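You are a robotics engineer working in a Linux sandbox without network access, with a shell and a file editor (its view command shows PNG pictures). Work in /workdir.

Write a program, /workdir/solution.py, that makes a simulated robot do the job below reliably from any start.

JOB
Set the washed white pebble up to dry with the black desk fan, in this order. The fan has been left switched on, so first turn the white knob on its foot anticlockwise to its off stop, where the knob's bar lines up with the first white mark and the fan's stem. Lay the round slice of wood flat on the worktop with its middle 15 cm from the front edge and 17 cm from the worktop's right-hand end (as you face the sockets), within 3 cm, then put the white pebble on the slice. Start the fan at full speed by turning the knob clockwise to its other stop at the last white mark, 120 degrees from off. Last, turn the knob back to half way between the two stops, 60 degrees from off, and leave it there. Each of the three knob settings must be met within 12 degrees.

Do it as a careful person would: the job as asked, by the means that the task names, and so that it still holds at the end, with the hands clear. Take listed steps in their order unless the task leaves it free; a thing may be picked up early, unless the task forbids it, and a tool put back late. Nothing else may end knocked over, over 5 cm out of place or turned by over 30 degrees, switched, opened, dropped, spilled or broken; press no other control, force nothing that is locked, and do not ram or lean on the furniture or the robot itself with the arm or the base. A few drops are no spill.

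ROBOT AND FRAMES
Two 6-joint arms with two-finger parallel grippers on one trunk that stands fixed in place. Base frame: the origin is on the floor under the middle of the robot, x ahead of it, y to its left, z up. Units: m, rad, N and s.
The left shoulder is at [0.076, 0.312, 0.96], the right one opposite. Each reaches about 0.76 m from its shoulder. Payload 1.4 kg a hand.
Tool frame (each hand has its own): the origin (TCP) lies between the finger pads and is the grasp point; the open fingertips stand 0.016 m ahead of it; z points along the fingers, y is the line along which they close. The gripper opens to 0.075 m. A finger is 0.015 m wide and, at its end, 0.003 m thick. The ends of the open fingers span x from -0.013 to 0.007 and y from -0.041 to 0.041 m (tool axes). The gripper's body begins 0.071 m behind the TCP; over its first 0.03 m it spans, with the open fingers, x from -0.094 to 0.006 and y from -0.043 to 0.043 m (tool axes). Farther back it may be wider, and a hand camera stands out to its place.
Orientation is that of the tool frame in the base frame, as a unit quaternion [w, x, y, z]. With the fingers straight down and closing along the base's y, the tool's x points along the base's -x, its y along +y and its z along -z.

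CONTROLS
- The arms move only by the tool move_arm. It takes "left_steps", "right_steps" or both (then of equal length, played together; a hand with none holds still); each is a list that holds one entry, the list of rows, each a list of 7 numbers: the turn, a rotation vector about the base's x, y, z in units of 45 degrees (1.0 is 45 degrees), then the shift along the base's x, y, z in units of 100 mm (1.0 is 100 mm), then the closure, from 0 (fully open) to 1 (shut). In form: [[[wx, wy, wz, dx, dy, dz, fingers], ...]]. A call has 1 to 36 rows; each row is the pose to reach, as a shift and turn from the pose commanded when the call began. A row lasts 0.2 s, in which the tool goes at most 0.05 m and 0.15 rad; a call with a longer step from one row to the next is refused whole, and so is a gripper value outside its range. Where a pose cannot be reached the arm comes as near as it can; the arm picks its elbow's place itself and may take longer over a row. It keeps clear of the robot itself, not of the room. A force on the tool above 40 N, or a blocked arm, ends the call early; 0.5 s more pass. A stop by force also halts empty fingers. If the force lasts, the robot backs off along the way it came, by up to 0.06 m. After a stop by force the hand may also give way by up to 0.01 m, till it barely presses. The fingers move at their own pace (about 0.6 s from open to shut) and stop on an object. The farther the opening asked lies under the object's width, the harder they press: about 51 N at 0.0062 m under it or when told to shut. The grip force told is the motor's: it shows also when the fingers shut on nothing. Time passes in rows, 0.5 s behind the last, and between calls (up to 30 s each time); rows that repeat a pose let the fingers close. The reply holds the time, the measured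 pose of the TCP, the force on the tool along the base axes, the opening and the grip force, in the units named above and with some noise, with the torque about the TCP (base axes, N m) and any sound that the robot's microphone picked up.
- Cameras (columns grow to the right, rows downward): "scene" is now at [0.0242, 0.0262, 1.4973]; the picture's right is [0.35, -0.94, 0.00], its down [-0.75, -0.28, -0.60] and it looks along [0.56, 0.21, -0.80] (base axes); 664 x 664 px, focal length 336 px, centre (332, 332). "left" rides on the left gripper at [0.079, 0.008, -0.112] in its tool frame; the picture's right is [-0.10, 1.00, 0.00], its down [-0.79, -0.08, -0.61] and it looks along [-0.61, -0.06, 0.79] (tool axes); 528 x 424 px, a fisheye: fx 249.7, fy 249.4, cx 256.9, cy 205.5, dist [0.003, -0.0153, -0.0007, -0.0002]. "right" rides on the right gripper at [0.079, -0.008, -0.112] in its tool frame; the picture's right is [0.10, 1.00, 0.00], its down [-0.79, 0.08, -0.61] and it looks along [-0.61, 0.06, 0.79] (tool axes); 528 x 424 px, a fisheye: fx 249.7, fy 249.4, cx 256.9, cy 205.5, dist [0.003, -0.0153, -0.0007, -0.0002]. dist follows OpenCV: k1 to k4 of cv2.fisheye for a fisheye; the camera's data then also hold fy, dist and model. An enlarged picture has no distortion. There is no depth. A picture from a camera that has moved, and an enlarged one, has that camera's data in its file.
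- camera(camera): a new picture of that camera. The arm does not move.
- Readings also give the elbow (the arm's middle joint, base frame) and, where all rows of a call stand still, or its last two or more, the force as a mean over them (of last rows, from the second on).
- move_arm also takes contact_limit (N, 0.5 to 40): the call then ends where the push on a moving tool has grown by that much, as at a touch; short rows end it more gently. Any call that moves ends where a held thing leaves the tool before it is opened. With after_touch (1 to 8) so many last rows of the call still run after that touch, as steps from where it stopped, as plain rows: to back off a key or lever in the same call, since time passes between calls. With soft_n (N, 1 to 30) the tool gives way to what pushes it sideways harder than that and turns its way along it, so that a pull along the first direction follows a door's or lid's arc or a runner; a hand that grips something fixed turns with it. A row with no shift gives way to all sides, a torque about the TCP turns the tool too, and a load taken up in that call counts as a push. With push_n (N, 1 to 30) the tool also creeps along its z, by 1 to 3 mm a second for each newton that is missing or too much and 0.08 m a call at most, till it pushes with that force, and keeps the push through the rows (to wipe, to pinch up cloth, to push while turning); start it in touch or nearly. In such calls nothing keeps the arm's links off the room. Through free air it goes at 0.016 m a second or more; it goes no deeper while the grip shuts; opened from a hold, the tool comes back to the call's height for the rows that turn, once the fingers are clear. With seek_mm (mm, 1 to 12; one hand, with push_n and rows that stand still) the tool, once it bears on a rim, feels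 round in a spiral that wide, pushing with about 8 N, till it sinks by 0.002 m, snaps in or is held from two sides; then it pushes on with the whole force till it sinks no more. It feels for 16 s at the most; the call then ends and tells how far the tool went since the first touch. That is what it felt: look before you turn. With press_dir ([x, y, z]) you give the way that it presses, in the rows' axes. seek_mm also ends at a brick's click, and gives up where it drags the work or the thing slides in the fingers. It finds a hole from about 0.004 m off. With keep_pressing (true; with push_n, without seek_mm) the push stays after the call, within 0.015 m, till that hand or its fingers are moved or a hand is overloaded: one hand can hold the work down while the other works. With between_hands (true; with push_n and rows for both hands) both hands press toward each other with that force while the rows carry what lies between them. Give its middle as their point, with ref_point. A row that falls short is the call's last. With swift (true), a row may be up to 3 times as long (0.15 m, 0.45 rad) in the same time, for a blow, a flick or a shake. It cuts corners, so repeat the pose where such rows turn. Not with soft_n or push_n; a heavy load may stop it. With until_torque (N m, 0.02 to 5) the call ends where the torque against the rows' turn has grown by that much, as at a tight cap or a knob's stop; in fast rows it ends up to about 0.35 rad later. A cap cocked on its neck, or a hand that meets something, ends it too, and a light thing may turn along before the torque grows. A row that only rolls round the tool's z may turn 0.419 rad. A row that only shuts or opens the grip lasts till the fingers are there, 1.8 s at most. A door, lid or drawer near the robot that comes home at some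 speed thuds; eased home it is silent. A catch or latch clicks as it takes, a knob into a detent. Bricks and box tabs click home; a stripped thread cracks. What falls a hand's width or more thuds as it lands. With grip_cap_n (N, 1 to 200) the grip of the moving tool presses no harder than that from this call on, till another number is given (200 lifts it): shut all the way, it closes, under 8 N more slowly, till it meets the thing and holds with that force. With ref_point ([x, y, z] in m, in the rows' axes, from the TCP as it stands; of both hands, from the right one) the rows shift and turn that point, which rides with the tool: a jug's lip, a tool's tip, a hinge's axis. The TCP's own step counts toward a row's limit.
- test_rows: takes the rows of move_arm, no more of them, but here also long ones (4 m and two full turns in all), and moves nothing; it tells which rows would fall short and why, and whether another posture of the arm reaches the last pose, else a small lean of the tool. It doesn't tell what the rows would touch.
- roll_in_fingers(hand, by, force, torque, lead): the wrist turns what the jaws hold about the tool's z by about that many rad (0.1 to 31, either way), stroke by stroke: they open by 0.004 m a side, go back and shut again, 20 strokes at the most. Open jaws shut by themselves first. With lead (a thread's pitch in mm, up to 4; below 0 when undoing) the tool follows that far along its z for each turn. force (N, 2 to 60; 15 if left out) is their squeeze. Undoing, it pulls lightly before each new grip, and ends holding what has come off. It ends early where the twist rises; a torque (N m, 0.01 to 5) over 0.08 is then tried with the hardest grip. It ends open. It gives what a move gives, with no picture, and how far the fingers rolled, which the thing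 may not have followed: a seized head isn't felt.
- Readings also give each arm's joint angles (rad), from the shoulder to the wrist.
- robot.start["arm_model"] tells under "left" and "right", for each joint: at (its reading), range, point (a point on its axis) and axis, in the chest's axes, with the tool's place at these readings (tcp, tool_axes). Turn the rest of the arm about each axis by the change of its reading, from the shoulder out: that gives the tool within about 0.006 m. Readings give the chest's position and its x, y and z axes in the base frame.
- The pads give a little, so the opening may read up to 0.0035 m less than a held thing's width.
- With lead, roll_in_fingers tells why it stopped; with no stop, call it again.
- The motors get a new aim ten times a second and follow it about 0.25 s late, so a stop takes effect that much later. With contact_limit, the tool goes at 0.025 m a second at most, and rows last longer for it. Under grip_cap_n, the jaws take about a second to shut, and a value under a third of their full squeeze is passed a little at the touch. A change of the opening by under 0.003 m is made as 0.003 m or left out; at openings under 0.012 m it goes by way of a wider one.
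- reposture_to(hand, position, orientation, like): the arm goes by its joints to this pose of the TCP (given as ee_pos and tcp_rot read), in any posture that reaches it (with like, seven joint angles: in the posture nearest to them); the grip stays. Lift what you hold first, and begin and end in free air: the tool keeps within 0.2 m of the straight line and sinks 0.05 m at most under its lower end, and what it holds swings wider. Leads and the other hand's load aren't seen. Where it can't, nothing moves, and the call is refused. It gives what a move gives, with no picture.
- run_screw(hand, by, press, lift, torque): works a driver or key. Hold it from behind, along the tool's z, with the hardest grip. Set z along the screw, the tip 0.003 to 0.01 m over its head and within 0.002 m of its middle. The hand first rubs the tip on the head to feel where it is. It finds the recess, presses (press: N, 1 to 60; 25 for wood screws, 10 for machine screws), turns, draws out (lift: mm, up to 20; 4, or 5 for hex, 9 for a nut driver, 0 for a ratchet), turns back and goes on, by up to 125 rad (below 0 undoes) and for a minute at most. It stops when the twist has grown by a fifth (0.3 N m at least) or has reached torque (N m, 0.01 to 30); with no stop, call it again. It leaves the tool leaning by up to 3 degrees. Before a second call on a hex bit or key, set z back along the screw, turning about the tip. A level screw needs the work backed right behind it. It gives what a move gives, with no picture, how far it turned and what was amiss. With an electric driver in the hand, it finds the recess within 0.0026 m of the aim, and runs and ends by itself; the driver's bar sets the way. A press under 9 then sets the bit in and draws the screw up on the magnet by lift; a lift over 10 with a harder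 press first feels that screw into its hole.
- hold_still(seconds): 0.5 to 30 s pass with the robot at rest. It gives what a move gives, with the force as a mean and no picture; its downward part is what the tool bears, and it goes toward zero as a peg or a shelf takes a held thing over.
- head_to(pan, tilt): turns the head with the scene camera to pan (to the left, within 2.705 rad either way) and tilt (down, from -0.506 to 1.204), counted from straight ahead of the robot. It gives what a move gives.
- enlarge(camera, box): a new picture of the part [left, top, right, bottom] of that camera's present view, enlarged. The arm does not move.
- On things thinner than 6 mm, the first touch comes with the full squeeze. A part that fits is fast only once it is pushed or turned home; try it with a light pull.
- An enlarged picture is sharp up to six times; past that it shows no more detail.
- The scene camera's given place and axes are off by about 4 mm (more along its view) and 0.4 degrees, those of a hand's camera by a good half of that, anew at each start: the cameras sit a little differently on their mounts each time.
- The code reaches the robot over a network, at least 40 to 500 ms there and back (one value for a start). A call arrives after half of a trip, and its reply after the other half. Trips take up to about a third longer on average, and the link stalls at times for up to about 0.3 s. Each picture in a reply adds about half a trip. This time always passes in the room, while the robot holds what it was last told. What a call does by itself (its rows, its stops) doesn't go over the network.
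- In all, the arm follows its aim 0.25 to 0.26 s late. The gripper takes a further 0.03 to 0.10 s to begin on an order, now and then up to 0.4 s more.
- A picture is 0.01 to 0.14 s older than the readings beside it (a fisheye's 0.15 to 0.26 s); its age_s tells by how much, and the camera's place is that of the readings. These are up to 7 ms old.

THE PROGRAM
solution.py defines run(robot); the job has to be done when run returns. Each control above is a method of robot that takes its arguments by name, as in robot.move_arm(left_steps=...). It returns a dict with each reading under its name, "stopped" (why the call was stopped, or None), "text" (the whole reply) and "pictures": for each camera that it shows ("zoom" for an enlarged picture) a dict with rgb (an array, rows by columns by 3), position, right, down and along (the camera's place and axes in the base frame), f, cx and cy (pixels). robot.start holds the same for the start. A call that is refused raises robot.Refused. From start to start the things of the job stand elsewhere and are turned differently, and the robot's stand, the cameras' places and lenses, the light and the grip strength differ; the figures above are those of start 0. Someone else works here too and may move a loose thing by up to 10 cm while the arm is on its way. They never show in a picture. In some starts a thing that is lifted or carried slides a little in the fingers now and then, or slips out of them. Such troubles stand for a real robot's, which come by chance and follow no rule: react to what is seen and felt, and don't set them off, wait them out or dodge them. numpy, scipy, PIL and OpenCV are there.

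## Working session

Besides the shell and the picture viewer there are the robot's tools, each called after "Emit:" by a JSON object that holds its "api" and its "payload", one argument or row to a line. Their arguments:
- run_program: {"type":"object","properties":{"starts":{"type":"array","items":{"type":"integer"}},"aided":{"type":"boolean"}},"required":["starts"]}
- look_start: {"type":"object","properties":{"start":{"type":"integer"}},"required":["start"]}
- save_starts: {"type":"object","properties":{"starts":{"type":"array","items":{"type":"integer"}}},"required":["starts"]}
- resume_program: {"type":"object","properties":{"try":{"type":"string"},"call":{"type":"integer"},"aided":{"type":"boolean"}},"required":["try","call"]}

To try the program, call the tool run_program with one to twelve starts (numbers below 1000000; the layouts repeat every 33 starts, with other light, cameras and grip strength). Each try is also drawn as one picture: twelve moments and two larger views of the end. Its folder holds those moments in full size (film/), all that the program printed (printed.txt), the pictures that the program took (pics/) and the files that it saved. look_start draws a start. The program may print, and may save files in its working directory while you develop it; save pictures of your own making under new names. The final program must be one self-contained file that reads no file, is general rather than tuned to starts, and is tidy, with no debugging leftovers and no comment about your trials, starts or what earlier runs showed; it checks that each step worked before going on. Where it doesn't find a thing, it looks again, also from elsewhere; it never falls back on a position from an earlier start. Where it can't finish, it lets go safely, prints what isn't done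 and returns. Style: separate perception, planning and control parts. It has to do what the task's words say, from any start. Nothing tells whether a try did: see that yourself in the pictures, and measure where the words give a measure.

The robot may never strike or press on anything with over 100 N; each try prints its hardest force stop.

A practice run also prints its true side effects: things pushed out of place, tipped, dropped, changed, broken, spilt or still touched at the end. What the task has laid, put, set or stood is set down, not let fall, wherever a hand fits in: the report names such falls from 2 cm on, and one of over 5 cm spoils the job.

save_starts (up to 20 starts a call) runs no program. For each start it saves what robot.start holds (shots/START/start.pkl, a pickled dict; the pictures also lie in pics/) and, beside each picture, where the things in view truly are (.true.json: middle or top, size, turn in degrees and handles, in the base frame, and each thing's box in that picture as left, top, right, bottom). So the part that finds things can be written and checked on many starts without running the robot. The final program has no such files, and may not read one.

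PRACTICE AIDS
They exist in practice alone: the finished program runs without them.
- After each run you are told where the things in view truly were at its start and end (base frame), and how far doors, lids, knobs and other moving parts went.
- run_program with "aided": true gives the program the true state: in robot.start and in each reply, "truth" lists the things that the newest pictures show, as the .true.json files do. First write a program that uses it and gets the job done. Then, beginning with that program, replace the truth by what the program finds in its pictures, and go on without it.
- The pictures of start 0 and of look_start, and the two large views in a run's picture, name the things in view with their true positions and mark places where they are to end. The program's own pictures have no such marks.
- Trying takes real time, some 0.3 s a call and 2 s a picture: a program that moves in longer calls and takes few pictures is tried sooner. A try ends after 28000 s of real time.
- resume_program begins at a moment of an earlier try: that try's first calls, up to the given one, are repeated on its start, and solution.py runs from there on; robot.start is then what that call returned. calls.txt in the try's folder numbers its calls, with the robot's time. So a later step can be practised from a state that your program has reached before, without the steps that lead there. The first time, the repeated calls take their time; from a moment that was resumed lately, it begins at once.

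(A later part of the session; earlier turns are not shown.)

```bash
cd /workdir && ls src dev && wc -l src/*.py && cat src/00_head.py src/10_map.py
```

```text
dev:
10_map_old.py
base.py
e1.py
e10.py
e11.py
e2.py
e3.py
e4.py
e5.py
e6.py
e7.py
e8.py
e9.py
fitdim.py
kid.py
knob0.py
ks.sh
lib0.py
log.py
ms.sh
peb.py
pebs.pkl
plotid.py
prof.py
reach.py
seg.py
sheet.py
show.py
slices.pkl
sub.py
summ.py
t1.py
t10.py
t11.py
t12.py
t13.py
t14.py
t15.py
t16.py
t2.py
t3.py
t4.py
t5.py
t6.py
t7.py
t8.py
t9.py
tknob.py

src:
00_head.py
10_map.py
20_knobsee.py
40_chain.py
42_stroke.py
44_reach.py
50_arm.py
55_head.py
60_knob.py
70_mover.py
90_job.py
  154 src/00_head.py
  191 src/10_map.py
  142 src/20_knobsee.py
   80 src/40_chain.py
   39 src/42_stroke.py
  123 src/44_reach.py
  143 src/50_arm.py
   67 src/55_head.py
  129 src/60_knob.py
  151 src/70_mover.py
   81 src/90_job.py
 1300 total
"""Set a washed pebble up to dry before a desk fan.

The knob sits too close under the fan's cage for a pinch, so a shut fingertip
walks its bar round, watched by the hand camera.  The slice is wider than the
jaws, so the open fingertips draw it along the worktop to its place.  The pebble
is picked up and set down on it.

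Parts: geometry, perception (pictures in, places out), planning (places in,
poses out), control (the only part that talks to the robot) and the job.
"""
from contextlib import contextmanager, suppress
from dataclasses import dataclass, replace
from functools import cache
from itertools import permutations, product

import cv2
import numpy as np
from scipy import ndimage
from scipy.optimize import least_squares
from scipy.spatial.transform import Rotation

MM = 0.001
DEG = np.pi / 180
UP = np.array([0.0, 0.0, 1.0])

# What the job asks for.  Knob angles count clockwise from off.
KNOB_OFF, KNOB_HALF, KNOB_FULL = 0.0, 60 * DEG, 120 * DEG
FROM_FRONT_EDGE, FROM_RIGHT_END = 0.15, 0.17

# Sizes of the things.
WORKTOP_Z, WORKTOP_THICKNESS = 0.91, 30 * MM
KNOB_Z = WORKTOP_Z + 36 * MM
DRUM_HEIGHT = 14.8 * MM
DRUM_PROFILE = np.array([[15.9, 0], [15.15, 12.4], [14.45, 14.1], [12.8, 14.8]]) * MM
BAR_HALF_LENGTH, BAR_HALF_WIDTH, BAR_TOP = 14.95 * MM, 4.4 * MM, 26.0 * MM
FAN_FOOT, FAN_FOOT_RADIUS = np.array([0.07, 0, 0]), 0.1  # from the knob
FAN_CAGE, FAN_CAGE_RADIUS = np.array([0.11, 0, 0.24]), 0.17
SLICE_RADIUS, SLICE_HEIGHT, BARK = 50 * MM, 12 * MM, 3 * MM
PEBBLE_RADIUS, PEBBLE_HEIGHT = 26 * MM, 33 * MM

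# The corners of a shut fingertip in the tool frame, the camera's side first.
TIP_CORNERS = np.array([[5.0, 0, 16], [-7.0, 0, 16]]) * MM
TIP_BULGE = 1.0 * MM
FINGER_OUTLINE = np.array([[9, -45, -70], [8, -22, -38], [6.5, -7, -4], [6, -3, 17],
                           [6, 3, 17], [6.5, 7, -4], [8, 22, -38], [9, 45, -70]]) * MM
# One side of the open hand: fingertip, finger, heel, wrist, body and camera.
HAND_OUTLINE = np.array([[5, 41, 16], [-13, 41, 16], [-20, 60, -55], [-94, 43, -45], [-94, 43, -100],
                         [-80, 35, -220], [6, 43, -100], [9, 60, -60], [5, 41, 16], [6, 20, -100],
                         [103, 20, -128]]) * MM


class Failure(Exception):
    """A step of the job could not be done."""


# ------------------------------------------------------------------ geometry

def turn(vector):
    """Rotation matrix of a rotation vector."""
    return cv2.Rodrigues(np.asarray(vector, float))[0]


def turn_between(first, second):
    """Rotation vector, in the base frame, from one orientation to another."""
    return Rotation.from_matrix(second @ first.T).as_rotvec()


def level(heading):
    """Horizontal unit vector."""
    return np.array([np.cos(heading), np.sin(heading), 0.0])


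def circle(count):
    """Horizontal unit vectors all the way round."""
    return np.array([level(a) for a in np.arange(count) * 2 * np.pi / count])


def heading_of(vector):
    return float(np.arctan2(vector[1], vector[0]))


def angle_between(first, second):
    """Anticlockwise turn, seen from above, from one vector to another."""
    return (heading_of(second) - heading_of(first) + np.pi) % (2 * np.pi) - np.pi


def flat(vector):
    return np.asarray(vector) * [1, 1, 0]


def distance(first, second):
    """How far apart two points are, seen from above."""
    return float(np.linalg.norm(flat(first - second)))


def tool_axes(heading, pitch, roll=0.0):
    """Fingers raised by pitch from straight down towards heading, then rolled."""
    return turn(UP * heading) @ turn([0, -pitch, 0]) @ np.diag([-1.0, 1, -1]) @ turn(UP * roll)


class View:
    """A picture with its camera.  Pixel centres lie at halves."""

    def __init__(self, picture):
        self.rgb = picture["rgb"]
        self.position = np.array(picture["position"], float)
        self.axes = np.array([picture[k] for k in ("right", "down", "along")], float).T
        self.focal = np.array([picture["f"], picture.get("fy", picture["f"])])
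        self.centre = np.array([picture["cx"], picture["cy"]])
        self.dist = picture["dist"] if picture.get("model") == "fisheye" else None
        self.size = np.array(self.rgb.shape[1::-1])

    def project(self, points):
        local = (np.asarray(points) - self.position) @ self.axes
        if self.dist is None:
            return self.centre + self.focal * local[..., :2] / np.maximum(local[..., 2:], 1e-6)
        radius = np.linalg.norm(local[..., :2], axis=-1, keepdims=True) + 1e-12
        angle = np.arctan2(radius, local[..., 2:])
        bent = angle * np.polyval([*self.dist[::-1], 1.0], angle ** 2)
        return self.centre + self.focal * bent * local[..., :2] / radius

    def rays(self, pixels):
        """Unit rays through pixels of a picture without distortion."""
        local = (np.asarray(pixels, float) - self.centre) / self.focal
        rays = np.concatenate([local, np.ones_like(local[..., :1])], -1) @ self.axes.T
        return rays / np.linalg.norm(rays, axis=-1, keepdims=True)

    def slid_to(self, point, z):
        """Where the line of sight to a point meets a level."""
        sight = point - self.position
        return self.position + sight * (z - self.position[2]) / sight[2]

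    def scale_at(self, point):
        """Pixels per metre at a point."""
        return self.focal[0] / ((point - self.position) @ self.axes[:, 2])


def sample(image, pixels):
    """Values of a one-channel image between its pixels."""
    where = [pixels[..., 1] - 0.5, pixels[..., 0] - 0.5]
    return ndimage.map_coordinates(image, where, order=1, mode="nearest")


def hull_of(points):
    return points[cv2.convexHull(points.astype(np.float32), returnPoints=False).ravel()]


def outside_by(hull, points):
    """How far points lie outside a convex polygon; negative inside."""
    edges = np.roll(hull, -1, 0) - hull
    normals = edges[:, ::-1] * [1, -1] / (np.linalg.norm(edges, axis=1, keepdims=True) + 1e-12)
    return (points @ normals.T - (hull * normals).sum(1)).max(1)


# ---------------------------------------------------------------- perception

class TopView:
    """A picture laid flat on a level plane.  Rows go along x, columns along y."""

    def __init__(self, view, z, low, high, cell):
        self.cell = cell
        xs, ys = (np.arange(a, b, cell) for a, b in zip(low[:2], high[:2]))
        self.points = np.stack(np.meshgrid(xs, ys, [z], indexing="ij"), -1)[:, :, 0]
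        pixels = view.project(self.points).astype(np.float32)
        self.inside = np.all((pixels > 1) & (pixels < view.size - 1), -1)
        blur = max(0.4 * cell * view.scale_at(self.points.mean((0, 1))), 0.3)
        smooth = cv2.GaussianBlur(view.rgb.astype(np.float32), (0, 0), blur)
        self.colour = np.log(cv2.remap(smooth, pixels - 0.5, None, cv2.INTER_LINEAR, None, cv2.BORDER_REPLICATE) + 8)
        self.light = self.colour.mean(2)

    def mean_over(self, image, inner, outer):
        """The mean of an image over a ring round each cell."""
        steps = np.arange(-round(outer / self.cell), round(outer / self.cell) + 1) * self.cell
        radius = np.hypot(*np.meshgrid(steps, steps))
        ring = ((radius >= inner) & (radius <= outer)).astype(np.float32)
        return cv2.filter2D(image.astype(np.float32), -1, ring / ring.sum(), borderType=cv2.BORDER_REPLICATE)

    def peaks(self, score, count):
        """The places of the highest peaks of a score, with their heights."""
        score = np.where(self.inside, score, -np.inf)
        top = (score == ndimage.maximum_filter(score, round(0.04 / self.cell))) & self.inside
        order = np.argsort(-score[top])[:count]
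        return list(zip(self.points[top][order], score[top][order]))


def knob_spots(view):
    """Places of small white things on black, the likeliest first."""
    top = TopView(view, KNOB_Z + 12 * MM, (0.3, -0.6), (1.0, 0.6), 3 * MM)
    white = top.colour.min(2)
    around = ndimage.maximum_filter(white, 3)
    score = top.mean_over(white, 0, 11 * MM) - top.mean_over(around, 32 * MM, 50 * MM)
    return [point - UP * 12 * MM for point, height in top.peaks(score, 3) if height > 0.4]


def off_heading(view, knob):
    """Where the bar points when off, from the half and full marks beside it; or None."""
    top = TopView(view, knob.foot[2], knob.foot - 32 * MM, knob.foot + 32 * MM, 0.3 * MM)
    offsets = top.points - knob.foot
    dark, white = np.percentile(top.light, [30, 90])
    labels, count = ndimage.label(top.light > (dark + white) / 2)
    marks = []
    for label in range(1, count + 1):
        blob = offsets[labels == label]
        if 25 < len(blob) < 400 and 20 * MM < np.linalg.norm(blob.mean(0)) < 30 * MM:
            marks.append(blob.mean(0))
    for half, full in permutations(marks, 2):
        if abs(angle_between(full, half) - (KNOB_FULL - KNOB_HALF)) < 8 * DEG:
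            return heading_of(turn(UP * KNOB_FULL) @ full + turn(UP * KNOB_HALF) @ half)
    return None


def wood_edge(view, z, knob, outward, along, reach):
    """The straight edge where the worktop's wood ends: a point on it and its outward heading.

    It is looked for over a range of distances (reach) outward of the knob, and
    over a stretch (along) to the left of that direction.
    """
    top = TopView(view, z, knob - (0.6, 0.5, 0), knob + (0.1, 0.4, 0), 2 * MM)
    before_fan = np.linalg.norm(flat(top.points - knob) + (0.15, 0, 0), axis=-1) < 0.09
    change = top.colour - np.median(top.colour[before_fan], 0)
    unlike = (change.mean(2) / 0.6) ** 2 + (np.diff(change) ** 2 / (0.12 ** 2, 0.16 ** 2)).sum(2)
    wood = np.exp(-unlike) * top.inside
    steps, stretch = np.arange(*reach, top.cell), np.arange(*along, 4 * MM)
    best = (0.3, None)
    for heading in outward + np.arange(-15, 15.1, 0.5) * DEG:
        points = knob + steps[:, None, None] * level(heading) + stretch[:, None] * level(heading + 90 * DEG)
        cells = (points - top.points[0, 0])[..., 1::-1] / top.cell + 0.5
        seen = sample(top.inside.astype(np.float32), cells) > 0.99
        fall = -ndimage.gaussian_filter1d(sample(wood, cells), 1.5, axis=0, order=1) * 3.76
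        score = (fall * ndimage.minimum_filter1d(seen, 11, axis=0)).mean(1)
        if score.max() > best[0]:
            best = (score.max(), (knob + steps[score.argmax()] * level(heading), heading))
    return best[1]


@dataclass
class Worktop:
    """The front right corner of the top, and the heading from its front edge to the wall."""
    corner: np.ndarray
    heading: float

    def point(self, from_front, from_right):
        return self.corner + level(self.heading) * from_front + level(self.heading + 90 * DEG) * from_right

    def measure(self, points):
        """How far points lie from the front edge and from the right-hand end, and their height."""
        return ((points - self.corner) @ turn(UP * self.heading)).T


def find_worktop(view, knob):
    """The front is seen by the lower edge of the board, the end by its upper one."""
    front = wood_edge(view, WORKTOP_Z - WORKTOP_THICKNESS, knob, 180 * DEG, (-0.25, 0.08), (0.15, 0.55))
    end = wood_edge(view, WORKTOP_Z, knob, -90 * DEG, (-0.3, 0.0), (0.08, 0.4))
    if front is None or end is None or abs(front[1] - end[1] - 270 * DEG) > 5 * DEG:
        return None
    normals = np.array([level(front[1]), level(end[1]), UP])
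    corner = np.linalg.solve(normals, [normals[0] @ front[0], normals[1] @ end[0], WORKTOP_Z])
    return Worktop(corner, (front[1] + end[1] - 90 * DEG) / 2)


@dataclass
class Sighting:
    """A thing's middle, judged by the level that it lies on and, along the same ray, by its width."""
    eye: np.ndarray
    by_level: np.ndarray
    by_width: np.ndarray

    @classmethod
    def of(cls, view, middle, too_wide, z):
        return cls(view.position, view.slid_to(middle, z), view.position + (middle - view.position) / too_wide)

    def middle_given(self, expected):
        """The point of the ray at the median of the two distances and the expected one."""
        ray = (self.by_level - self.eye) / distance(self.by_level, self.eye)
        return self.eye + ray * np.median([distance(p, self.eye) for p in (self.by_level, self.by_width, expected)])


def find_slice(view, near, reach, rise=0.0):
    """The slice's top, a sharp-edged yellow disc, sought round a point and a rise over its level; or None."""
    top = TopView(view, near[2] + rise, near - reach, near + reach, 1.5 * MM)
    yellow = top.colour[..., 1] - top.colour[..., 2]
    tone = yellow + 0.5 * top.light
    lit = top.inside & (top.light > np.percentile(top.light, 90) - 1)
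    bright = np.clip(tone - np.median(tone[lit]), 0, 0.3)
    score = top.mean_over(bright, 0, 38 * MM) - top.mean_over(bright, 58 * MM, 68 * MM)
    radii, spokes = np.arange(24, 76, 0.5) * MM, circle(60)
    for centre, _ in top.peaks(score, 4):
        lengthwise = (spokes @ level(heading_of(centre - view.position))) ** 2
        shape = np.column_stack([spokes[:, :2], np.ones(len(spokes)), lengthwise])
        for _ in range(3):
            cells = (centre + radii[:, None, None] * spokes - top.points[0, 0])[..., 1::-1] / top.cell + 0.5
            fall = -12.5 * ndimage.gaussian_filter1d(sample(tone, cells), 5, axis=0, order=1)
            edge = (fall > np.clip(0.6 * fall.max(0), 0.1, 0.2)) & (fall >= ndimage.maximum_filter1d(fall, 9, axis=0))
            extent = radii[edge.argmax(0)]
            rim = extent > radii[0]
            if rim.sum() < 40:
                break
            fit = least_squares(lambda x: shape[rim] @ x - extent[rim], [0, 0, SLICE_RADIUS, 0],
                                loss="soft_l1", f_scale=3 * MM)
            centre = centre + [*fit.x[:2], 0]
        else:
            too_wide = fit.x[2] / (SLICE_RADIUS - BARK)
            is_round = np.median(np.abs(fit.fun)) < 3.5 * MM and abs(too_wide - 1) < 0.2 and abs(fit.x[3]) < 18 * MM
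            inside = np.linalg.norm(top.points - centre, axis=-1) < 40 * MM
            if is_round and np.percentile(yellow[inside], 75) > np.median(yellow[lit]) + 0.1:
                return Sighting.of(view, centre, too_wide, near[2])
    return None


def yellowness(view, middle, heading):
    """How yellow the paler of two short strips is, which lie along a heading on either side of a point."""
    colour = np.log(cv2.blur(view.rgb, (5, 5)) + 8.0)
    strip = middle + np.linspace(-13, 13, 15)[:, None] * MM * level(heading)
    sides = (strip + level(heading + 90 * DEG) * side * MM for side in (-22, 22))
    return min(np.median(sample(colour[..., 1] - colour[..., 2], view.project(side))) for side in sides)


def apparent_ellipse(view, cells):
    """The middle and the two half-widths of a patch of a level plane, as the camera sees it."""
    sights = cells - view.position
    ranges = np.linalg.norm(sights, axis=1)
    rays, weights = sights / ranges[:, None], ranges ** -3
    middle = view.slid_to(view.position + weights @ rays, cells[0, 2])
    spread = np.sqrt(np.linalg.eigvalsh(np.cov(rays.T, aweights=weights))[1:])
    return middle, 2 * spread * np.linalg.norm(middle - view.position)


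def find_pebble(view, near, reach, knob):
    """The pebble, a white blob of its size that is not the knob, sought round a point; or None."""
    top = TopView(view, near[2], near - reach, near + reach, 1.5 * MM)
    blue = np.maximum(top.colour[..., 2], np.median(top.colour[top.inside][:, 2]))
    disc = cv2.getStructuringElement(cv2.MORPH_ELLIPSE, (55, 55))
    white = cv2.morphologyEx(blue, cv2.MORPH_TOPHAT, disc)
    score = top.mean_over(white, 0, 20 * MM) - top.mean_over(white, 38 * MM, 46 * MM)
    for (centre, height), share in product(top.peaks(score, 4), (0.5, 0.7)):
        labels, _ = ndimage.label(ndimage.binary_opening(white > share * height, iterations=3))
        label = labels.flat[np.linalg.norm(top.points - centre, axis=-1).argmin()]
        is_knob = np.linalg.norm(view.project(centre) - view.project(knob + UP * 12 * MM)) < 0.04 * view.scale_at(knob)
        if height > 0.24 and label and not is_knob:
            middle, (narrow, wide) = apparent_ellipse(view, top.points[labels == label])
            if 0.72 < narrow / (PEBBLE_HEIGHT / 2) < 1.75 and 0.65 < wide / PEBBLE_RADIUS < 1.45:
                return Sighting.of(view, middle, wide / PEBBLE_RADIUS, near[2])
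    return None
```

```bash
cd /workdir && cat src/44_reach.py src/70_mover.py
```

```text
def tips_at(place, height, axes):
    """The pose with the fingertips' lowest edge at a height over a place of the worktop."""
    return flat(place) + UP * (WORKTOP_Z + height) - axes @ TIP_CORNERS[0], axes


@dataclass(frozen=True)
class Hold:
    """An arm with the slant of its hand; the jaws are level."""
    chain: Chain
    heading: float
    pitch: float

    @property
    def axes(self):
        return tool_axes(self.heading, self.pitch)

    def beyond(self, place, by):
        return place + level(self.heading) * by


class Planner:
    """Chooses the arm and the hand's slant for work on the worktop, with the jaws level.

    Glass is hard to see, so the hand keeps to the bare stretch before the fan
    and to the strip along the front edge.  Leeway widens both, for things that lie awkwardly.
    """

    PITCHES = np.array([37, 42, 46, 49]) * DEG
    BARE_WIDTH, BARE_STRIP = 0.49, 0.09
    EASY_BEND, CARRY_BEND = 0.5, 0.8
    NESTED, RUN_UP, MOST_SKEW = 42 * MM, 15 * MM, 33 * DEG
    HAND = np.vstack([np.linspace(HAND_OUTLINE[:-1], HAND_OUTLINE[1:], 6).reshape(-1, 3) * (1, side, 1)
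                      for side in (1, -1)])

    def __init__(self, chains, worktop, knob):
        self.chains, self.worktop, self.bends = chains, worktop, {}
        self.foot, self.cage = (knob + turn(UP * worktop.heading) @ part for part in (FAN_FOOT, FAN_CAGE))

    def gate(self, chain):
        """The pose over the front edge by which a hand comes and goes."""
        place = self.worktop.point(0.0, self.BARE_WIDTH / 2)
        return tips_at(place, 0.1, tool_axes(chain.heading_to(place), self.PITCHES[0]))

    def room(self, hold, place, pebble=None, leeway=0.0):
        """How far the hand, with its tips on a place, stays from what it must not touch."""
        position, axes = tips_at(place, 0.0, hold.axes)
        points = position + self.HAND @ axes.T
        from_front, from_right, height = self.worktop.measure(points)
        gaps = [np.maximum(self.BARE_STRIP - from_front, self.BARE_WIDTH - from_right) + leeway,
                np.linalg.norm(points - self.cage, axis=1) - FAN_CAGE_RADIUS]
        for middle, radius, top in ((self.foot, FAN_FOOT_RADIUS, 0.07), (pebble, PEBBLE_RADIUS, PEBBLE_HEIGHT)):
            if middle is not None:
                gaps.append(np.maximum(np.linalg.norm(flat(points - middle), axis=1) - radius - 4 * MM, height - top)
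                            - 4 * MM)
        return np.min(gaps)

    def bend(self, hold, place):
        """The elbow's bend with the tips just over a place; 0 when that is out of reach."""
        key = (hold, *place[:2])
        if key not in self.bends:
            position, axes = tips_at(place, 45 * MM, hold.axes)
            joints = np.array([hold.chain.heading_to(position - 0.2 * axes[:, 2]), 0.7, 1.0, 0.9, 1.57, 0.0])
            joints, reached = hold.chain.nearest(position, axes, joints, margin=0.14)
            self.bends[key] = joints[2] if reached else 0.0
        return self.bends[key]

    def path_is_free(self, start, end, pebble):
        apart = np.linalg.norm(flat(np.linspace(start, end, 20) - pebble), axis=1)
        return apart.min() >= min(SLICE_RADIUS + PEBBLE_RADIUS + 6 * MM, apart[0], apart[-1])

    def draw(self, start, goal, pebble, leeway):
        """The hold and the end of the first of the fewest straight draws that bring the slice to the goal; or None."""
        grid = product(np.arange(0.06, 0.29, 0.03), np.arange(0.08, 0.45, 0.045))
        stops = [start, goal] + [self.worktop.point(*spot) for spot in grid]
        holds = [Hold(chain, heading * DEG, pitch) for chain in self.chains
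                 for heading in range(-120, 121, 12) for pitch in self.PITCHES[:4 if leeway else 3]]

        @cache
        def fits(hold, stop):
            tips = hold.beyond(stops[stop], self.NESTED + (0 if stop == 1 else self.RUN_UP))
            return self.room(hold, tips, pebble, leeway) > 0 and self.bend(hold, tips) > self.EASY_BEND - 2 * leeway

        def hold_for(first, last):
            back = stops[first] - stops[last]
            if first == last or not self.path_is_free(stops[first], stops[last], pebble):
                return None
            skews = {hold: abs((hold.heading - heading_of(back) + np.pi) % (2 * np.pi) - np.pi) for hold in holds}
            near = [hold for hold in holds if skews[hold] < self.MOST_SKEW]
            near.sort(key=lambda hold: skews[hold] + 2 * hold.pitch)
            return next((hold for hold in near if fits(hold, first) and fits(hold, last)), None)

        order = sorted(range(2, len(stops)), key=lambda k: distance(start, stops[k]) + distance(stops[k], goal))
        ends = [1]
        for _ in range(3):
            for end in ends:
                hold = hold_for(0, end)
                if hold:
                    return hold, stops[end]
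            ends = [k for k in order if k not in ends and any(hold_for(k, end) for end in ends)]
        return None

    def spare_place(self, wood, pebble, goal):
        """Where the pebble can be laid while the slice is moved, as far from its way as may be."""
        way = np.linspace(wood, goal, 10)
        places = [self.worktop.point(*spot) for spot in product((0.06, 0.15, 0.24), (0.06, 0.2, 0.3, 0.4))]
        places.sort(key=lambda place: -min(distance(place, point) for point in way))
        return next((place for place in places if self.carry(pebble, place)), pebble)

    def carry(self, start, end):
        """The holds at the two ends that give most room and ease; or None."""
        best, best_merit = None, -np.inf
        for chain, pitch in product(self.chains, self.PITCHES):
            last = Hold(chain, chain.heading_to(end), pitch)
            last_bend = self.bend(last, end)
            for skew in np.arange(-50, 51, 10) * DEG:
                first = Hold(chain, chain.heading_to(start) + skew, pitch)
                room, bend = self.room(first, start), min(last_bend, self.bend(first, start))
                merit = min(room / (20 * MM), 1) + 3 * min(bend, self.CARRY_BEND) - pitch - 0.3 * abs(skew)
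                if bend > 0 and room > -30 * MM and merit > best_merit:
                    best, best_merit = (first, last), merit
        return best


class Mover:
    """Slides the slice and carries the pebble.  Each try ends with the arm parked.

    An arm may be centimetres from where it reads, so its own camera says where
    the thing is, and its fingertips feel for the worktop's level.
    """

    HOVER, SKIM, CARRY = 70 * MM, 48 * MM, 30 * MM
    MOST_ERROR, UNMOVED = 40 * MM, 16 * MM
    LEG = 50 * MM
    SHORT = 5 * MM  # the pebble's lit side makes it look farther than it is

    def __init__(self, arms, head):
        self.arms, self.head = arms, head
        self.planner = Planner([arm.chain for arm in arms], head.worktop, head.knob.foot)
        self.arm = self.last_sought = None
        self.certain = False
        self.error = np.zeros(3)

    @contextmanager
    def hand_over(self, hold, place):
        """Brings the open hand over a place, and afterwards takes it away, empty."""
        arm = self.arm = next(arm for arm in self.arms if arm.chain is hold.chain)
        self.error = np.zeros(3)
        arm.move(*self.planner.gate(hold.chain), closure=0.0)
        try:
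            arm.settle(*self.pose(place, self.HOVER, hold.axes), step=0.03)
            yield arm
        finally:
            self.let_go()
            self.to_height(self.HOVER, 15 * MM)
            arm.move(*self.planner.gate(hold.chain))
            arm.park()

    def pose(self, place, height, axes):
        """The pose, in the arm's readings, with the fingertips at a height over a place."""
        position, axes = tips_at(place, height, axes)
        return position + self.error, axes

    def line_up(self, thing, sight, place, height):
        """Brings the fingertips over a place by a thing; False when the thing seems to have been moved.

        A look from above tells the arm's error, and a last look that the thing is still there.
        The hand camera's doubts are overruled once the head finds the thing in the same place again.
        """
        self.certain = self.last_sought is not None and distance(self.last_sought, thing) < 8 * MM
        self.last_sought = thing
        seen = self.seen_near(thing, sight, self.MOST_ERROR)
        if seen is not None:
            self.error = np.clip(seen - thing, -35 * MM, 35 * MM)
        elif not self.certain:
            return False
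        self.arm.settle(*self.pose(place, height, self.arm.aim[1]))
        return self.certain or self.seen_near(thing + self.error, sight, self.UNMOVED) is not None

    def seen_near(self, expected, sight, reach):
        """Where the hand camera sees a thing, if that is within reach of the expected place."""
        sighting = sight(self.arm.picture(), expected)
        seen = sighting and sighting.middle_given(expected)
        return seen if seen is not None and distance(seen, expected) < reach else None

    def sight_slice(self, view, near):
        return next(filter(None, (find_slice(view, near, 0.15, rise * MM) for rise in (0, 20, -15, 35))), None)

    def sight_pebble(self, view, near):
        return find_pebble(view, near, 0.13, self.head.knob.foot)

    def to_height(self, height, step):
        position, axes = self.arm.aim
        return self.arm.move(flat(position) + UP * self.pose(position, height, axes)[0][2], step=step)

    def touch_down(self, height):
        """Lowers the hand till it bears lightly on something at about a height."""
        arm = self.arm
        for depth in np.arange(6, 50, 10) * MM:
            if not self.to_height(height - depth, 4 * MM) or arm.position[2] - arm.aim[0][2] > 11 * MM:
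                break
        self.count_as(height)

    def count_as(self, height):
        """From now on, the hand's present level counts as this height."""
        self.error[2] = self.arm.tips()[2] - WORKTOP_Z - height

    def holding(self):
        return self.arm.closure > 0 and self.arm.gap > 12 * MM

    def let_go(self, height=0.0):
        """Sets down what is held, on something of a height."""
        if self.holding():
            self.touch_down(height)
            self.to_height(height, 6 * MM)
            self.arm.grip(0.0)

    def advance_slice(self, wood, pebble):
        """Takes the slice on towards its place, or first the pebble out of its way."""
        spare = self.planner.spare_place(wood, pebble, self.head.goal)
        for leeway, pebble_at in ((0, pebble), (15, pebble), (15, spare), (35, pebble), (35, spare), (60, pebble)):
            draw = self.planner.draw(wood, self.head.goal, pebble_at, leeway * MM)
            if draw:
                return self.slide_slice(wood, *draw) if pebble_at is pebble else self.carry_pebble(pebble, spare)
        raise Failure("there is no way to slide the slice to its place")

    def slide_slice(self, wood, hold, end):
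        """Draws the slice along, nested behind the open fingertips."""
        with self.hand_over(hold, hold.beyond(wood, -30 * MM)) as arm:
            if not self.line_up(wood, self.sight_slice, hold.beyond(wood, Planner.NESTED + Planner.RUN_UP), self.SKIM):
                return
            tint = yellowness(arm.camera, wood + self.error, hold.heading)
            self.touch_down(0.0)
            self.to_height(-13 * MM, 12 * MM)
            for stop in np.linspace(wood, end, 2 + int(distance(wood, end) / self.LEG)):
                if not self.drag_to(hold.beyond(stop, Planner.NESTED)) or not self.is_nested(hold, tint):
                    break
            arm.move(arm.position + UP * 15 * MM, step=8 * MM)

    def is_nested(self, hold, tint):
        """Whether the slice, of a yellow tint, still lies squarely behind both fingertips."""
        nest = hold.beyond(self.arm.tips(), -Planner.NESTED)
        return self.certain or yellowness(self.arm.picture(), nest, hold.heading) > tint - 0.12

    def drag_to(self, place):
        """Drags the fingertips along the worktop; tells whether nothing stopped them."""
        for _ in range(4):
            left = flat(place + self.error - self.arm.tips())
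            if np.linalg.norm(left) < 4 * MM:
                break
            if not self.arm.shift(left, step=12 * MM):
                return False
        return True

    def carry_pebble(self, pebble, to):
        """Takes the pebble up and sets it down on a point."""
        holds = self.planner.carry(pebble, to)
        if holds is None:
            raise Failure("neither hand can take the pebble there")
        first, last = holds
        with self.hand_over(first, pebble) as arm:
            lies_at = pebble[2] - PEBBLE_HEIGHT / 2 - WORKTOP_Z
            if not self.line_up(pebble, self.sight_pebble, first.beyond(pebble, -self.SHORT), lies_at + self.SKIM):
                return
            self.touch_down(lies_at)
            self.to_height(lies_at + 2 * MM, 6 * MM)
            arm.grip(1.0)
            self.count_as(lies_at)
            if abs(arm.gap - 2 * PEBBLE_RADIUS) > 12 * MM:
                arm.grip(0.0)
            elif (self.to_height(self.CARRY + 6 * MM, 10 * MM) and self.holding()
                  and arm.settle(*self.pose(last.beyond(to, -self.SHORT), self.CARRY, last.axes))):
                self.let_go(to[2] - WORKTOP_Z)
```

```bash
cd /workdir && cat src/50_arm.py src/55_head.py src/90_job.py
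```

```text
# ------------------------------------------------------------------- control

def enlarge(robot, camera, view, point, half_width):
    """An enlarged picture round a point; view is the camera's whole picture."""
    half = np.round(half_width * view.size / view.size[0])
    centre = np.round(np.clip(view.project(point), half, view.size - half))
    box = [int(v) for v in np.r_[centre - half, centre + half]]
    return View(robot.enlarge(camera=camera, box=box)["pictures"]["zoom"])


class Arm:
    """One arm.  Its soft joints trail the aim, so both poses are kept."""

    WIGGLE = np.array([4, 18, -12, 13, 8, 8]) * 0.001
    FADING = (1, 1, -0.85, -0.85, 0.7, 0.7, -0.55, -0.55, 0.4, 0.4, 0)
    PARKS = {"left": ((0.26, 0.47, 1.05), tool_axes(40 * DEG, 25 * DEG)),
             "right": ((0.45, -0.36, 1.12), tool_axes(-25 * DEG, 65 * DEG))}

    def __init__(self, robot, side):
        self.robot, self.side = robot, side
        self.chain = Chain(robot.start, side)
        self.read(robot.start)
        self.aim, self.aim_is_known = (self.position, self.axes), True
        self.closure = 0.0
        self.sag = 3 * MM * UP
        self.tip_error = np.zeros(3)
        self.camera = View(robot.start["pictures"][side])
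        self.mount = (self.axes.T @ (self.camera.position - self.position), self.axes.T @ self.camera.axes)

    def read(self, reply):
        w, x, y, z = reply[f"{self.side}_tcp_rot"]
        self.position = np.array(reply[f"{self.side}_ee_pos"])
        self.axes = Rotation.from_quat([x, y, z, w]).as_matrix()
        self.posture = list(reply[f"{self.side}_joint angles"])
        self.joints = np.array(self.posture)[self.chain.used]
        self.gap = reply[f"{self.side}_finger_gap"]
        self.clicked = "click" in reply["text"]

    def play(self, poses, closure=None, **options):
        """Runs through poses; tells whether it got to the last."""
        self.closure = self.closure if closure is None else closure
        poses = self.chain.within_reach(self.aim, poses, self.joints)
        for first in range(0, len(poses), 36):
            part = poses[first:first + 36]
            rows = [[*turn_between(self.aim[1], axes) / (45 * DEG), *(position - self.aim[0]) * 10, self.closure]
                    for position, axes in part]
            reply = self.robot.move_arm(**{f"{self.side}_steps": [np.array(rows).tolist()]}, **options)
            self.read(reply)
            fell_short = "out of reach" in reply["text"]
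            if reply["stopped"] or fell_short:
                self.aim = (self.position, self.axes)
                self.aim_is_known &= not fell_short
                return False
            self.aim = part[-1]
        return True

    def move(self, position, axes=None, closure=None, step=0.03, **options):
        end = (np.asarray(position, float), self.aim[1] if axes is None else axes)
        return self.play(between(self.aim, end, step) + [end], closure, **options)

    def shift(self, by, **options):
        return self.move(self.aim[0] + by, **options)

    def grip(self, closure, **options):
        self.play([self.aim] * 5, closure, **options)

    def park(self):
        """Lifts the hand over the worktop's level and takes it out of the head's view."""
        low_by = WORKTOP_Z + 0.065 - self.position[2]
        if low_by > 0:
            self.shift(UP * low_by)
        self.move(*self.PARKS[self.side])
        if not self.aim_is_known:
            self.renew_aim()

    def renew_aim(self):
        """Commands the present pose outright, for the robot does not tell its aim after a row fell short."""
        x, y, z, w = Rotation.from_matrix(self.axes).as_quat().tolist()
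        with suppress(self.robot.Refused):
            reply = self.robot.reposture_to(hand=self.side, position=self.position.tolist(),
                                            orientation=[w, x, y, z], like=self.posture)
            self.aim, self.aim_is_known = (self.position, self.axes), True
            self.read(reply)

    def settle(self, position, axes, step=0.02):
        """Goes to a pose and shakes the friction out of the joints; tells whether nothing stopped it."""
        for _ in range(3):
            target = position + self.sag
            joints, _ = self.chain.nearest(target, axes, self.joints)
            wiggle = [self.chain.forward(joints + self.WIGGLE * size)[:2] for size in self.FADING]
            if not self.play(between(self.aim, (target, axes), step) + wiggle):
                return False
            error = position - self.position
            self.sag = np.clip(self.sag + 0.5 * error, -12 * MM, 12 * MM)
            if np.hypot(*error[:2]) < 2 * MM and abs(error[2]) < 5 * MM:
                break
        return True

    def tips(self):
        return self.position + self.axes @ TIP_CORNERS[0]

    def on_hand(self, points):
        """Where the hand camera sees points of the fingers."""
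        return self.position + (points + self.tip_error) @ self.axes.T

    def picture(self):
        self.camera = View(self.robot.camera(camera=self.side)["pictures"][self.side])
        return self.camera

    def peek(self, point, half_width):
        self.camera.position = self.position + self.axes @ self.mount[0]
        self.camera.axes = self.axes @ self.mount[1]
        return enlarge(self.robot, self.side, self.camera, point, half_width)

    def sight_fingertips(self):
        """Measures how the hand camera sits on its mount, with the fingers before a light ground."""
        position, axes = self.PARKS[self.side]
        for swing in np.array([0, -12, -24]) * DEG:
            self.move(position, turn(UP * swing) @ axes)
            error = self.measure_tip_error()
            if error is not None and np.linalg.norm(error) < 12 * MM:
                self.tip_error = error
                return

    def measure_tip_error(self):
        """The open fingertips give the distance from the camera, the shut ones the direction."""
        half_span = np.array([0, 39 * MM, 0])
        self.grip(0.0)
        rays = [self.ray_to_tip(TIP_CORNERS[0] + side * half_span) for side in (-1, 1)]
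        self.grip(1.0)
        rays.append(self.ray_to_tip(TIP_CORNERS[0]))
        if any(ray is None for ray in rays):
            return None
        lengths = np.linalg.lstsq(np.column_stack([-rays[0], rays[1]]), 2 * half_span, rcond=None)[0]
        middle = (lengths[0] * rays[0] + lengths[1] * rays[1]) / 2
        return self.mount[0] + rays[2] * (middle @ rays[2]) - TIP_CORNERS[0]

    def ray_to_tip(self, tip):
        expected = self.position + self.axes @ tip
        ray = find_fingertip(self.peek(expected, 44), expected)
        return None if ray is None else self.axes.T @ ray


class Head:
    """The scene camera, which finds the things and checks each step."""

    GAZES = ((0.0, 0.8), (0.3, 0.85), (-0.3, 0.85), (0.0, 1.0))

    def __init__(self, robot):
        self.robot = robot
        self.gaze = self.view = self.knob = self.ahead = None
        self.find_knob()
        self.worktop = self.search("the worktop's corner", lambda: find_worktop(self.overview(), self.knob.foot))
        self.goal = self.worktop.point(FROM_FRONT_EDGE, FROM_RIGHT_END)

    def search(self, what, find):
        """Looks for something, with the head turned another way each time it is not found."""
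        for gaze in self.GAZES:
            if gaze != self.gaze:
                self.robot.head_to(pan=gaze[0], tilt=gaze[1])
                self.gaze, self.view = gaze, View(self.robot.camera(camera="scene")["pictures"]["scene"])
            found = find()
            if found is not None:
                return found
        raise Failure(f"{what} is not to be seen")

    def overview(self):
        return enlarge(self.robot, "scene", self.view, self.knob.foot + (-0.17, 0.1, -0.036), 170)

    def fit_knob(self, foot, reach):
        """The knob near a place, or None; and the picture of it."""
        view = enlarge(self.robot, "scene", self.view, foot, 30)
        knob = KnobFinder(view).find(Knob(foot, 0.0, np.zeros(2)), reach, [40 * MM] * 3, 0.3 * DEG)
        return (knob if knob.support > 0.7 else None), view

    def find_knob(self):
        """Finds the knob afresh, and the heading that its bar has when off."""
        self.gaze = None
        self.knob, self.ahead = self.search("the knob with its marks", self.spot_knob)

    def spot_knob(self):
        for spot in knob_spots(self.view):
            knob, view = self.fit_knob(spot, 25 * MM)
            ahead = knob and off_heading(view, knob)
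            if ahead is not None:
                return replace(knob, foot=view.slid_to(knob.foot, KNOB_Z)), ahead
        return None

    def see_knob(self):
        """The knob's angle, clockwise from the base's x."""
        knob = self.search("the knob", lambda: self.fit_knob(self.knob.foot, 15 * MM)[0])
        if distance(self.view.slid_to(knob.foot, KNOB_Z), self.knob.foot) > 9 * MM:
            raise Failure("the fan has moved")
        return knob.angle

    def see_things(self):
        """The middles of the slice's top and of the pebble."""
        return self.search("the slice or the pebble", self.spot_things)

    def spot_things(self):
        view, middle, reach = self.overview(), self.goal + (0.05, 0.115, 0), np.array([0.25, 0.335, 0])
        wood = find_slice(view, middle + UP * SLICE_HEIGHT, reach)
        pebble = find_pebble(view, middle + UP * PEBBLE_HEIGHT / 2, reach, self.knob.foot)
        if wood is None or pebble is None:
            return None
        wood, pebble = wood.by_level, pebble.by_level
        raised = view.slid_to(pebble, pebble[2] + SLICE_HEIGHT)
        return wood, (raised if distance(raised, wood) < SLICE_RADIUS else pebble)


# ----------------------------------------------------------------------- job

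class Job:
    """The steps in their order, each checked with the head's camera."""

    SLICE_PLACED, SLICE_NEAR_ENOUGH, PEBBLE_PLACED = 14 * MM, 23 * MM, 22 * MM
    TRIES = 3

    def __init__(self, robot):
        self.robot = robot
        self.left, self.right = Arm(robot, "left"), Arm(robot, "right")
        self.head = None
        self.steps = {"turn the fan off": self.switch_off,
                      "lay the slice in its place and the pebble on it": self.arrange,
                      "turn the fan to full speed and back to half": self.start_fan}
        self.undone = list(self.steps)

    def do(self):
        """Goes through the steps, and once more if something has been disturbed by the end."""
        self.look_round()
        for _ in range(2):
            while self.undone:
                self.insist(self.steps[self.undone[0]])
                self.undone.pop(0)
            if self.still_holds():
                return
            self.undone = list(self.steps)
        raise Failure("the things do not stay as they were left")

    def insist(self, step):
        for _ in range(self.TRIES - 1):
            with suppress(Failure, self.robot.Refused):
                return step()
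        return step()

    def look_round(self):
        self.left.park()
        self.right.park()
        self.right.sight_fingertips()
        self.head = Head(self.robot)

    def switch_off(self):
        KnobTurner(self.right, self.head).set_to(KNOB_OFF)

    def arrange(self):
        """Looks, and does whatever comes next, till the pebble lies on the slice in its place."""
        mover, near_misses = Mover([self.left, self.right], self.head), 0
        for _ in range(14):
            wood, pebble = self.head.see_things()
            miss, stacked = distance(wood, self.head.goal), distance(pebble, wood) < SLICE_RADIUS
            near_misses += miss < self.SLICE_NEAR_ENOUGH
            if miss > (self.SLICE_NEAR_ENOUGH if stacked or near_misses > 2 else self.SLICE_PLACED):
                if stacked:
                    mover.carry_pebble(pebble, mover.planner.spare_place(wood, pebble, self.head.goal))
                else:
                    mover.advance_slice(wood, pebble)
            elif distance(pebble, wood) > self.PEBBLE_PLACED:
                mover.carry_pebble(pebble, wood)
            else:
                return
        raise Failure("the slice and the pebble do not stay where they are put")

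    def start_fan(self):
        KnobTurner(self.right, self.head).set_to(KNOB_FULL, KNOB_HALF)

    def still_holds(self):
        wood, pebble = self.head.see_things()
        self.head.find_knob()
        return (distance(wood, self.head.goal) < self.SLICE_NEAR_ENOUGH + 3 * MM
                and distance(pebble, wood) < self.PEBBLE_PLACED + 5 * MM
                and abs(self.head.knob.angle + self.head.ahead - KNOB_HALF) < 9 * DEG)


def run(robot):
    job = Job(robot)
    try:
        job.do()
    except (Failure, robot.Refused) as trouble:
        print(f"Stopped, as {trouble}. Not done: {'; '.join(job.undone) or 'the last check'}.")
    else:
        print("Done: the pebble lies on the slice before the fan, which runs at half speed.")
```

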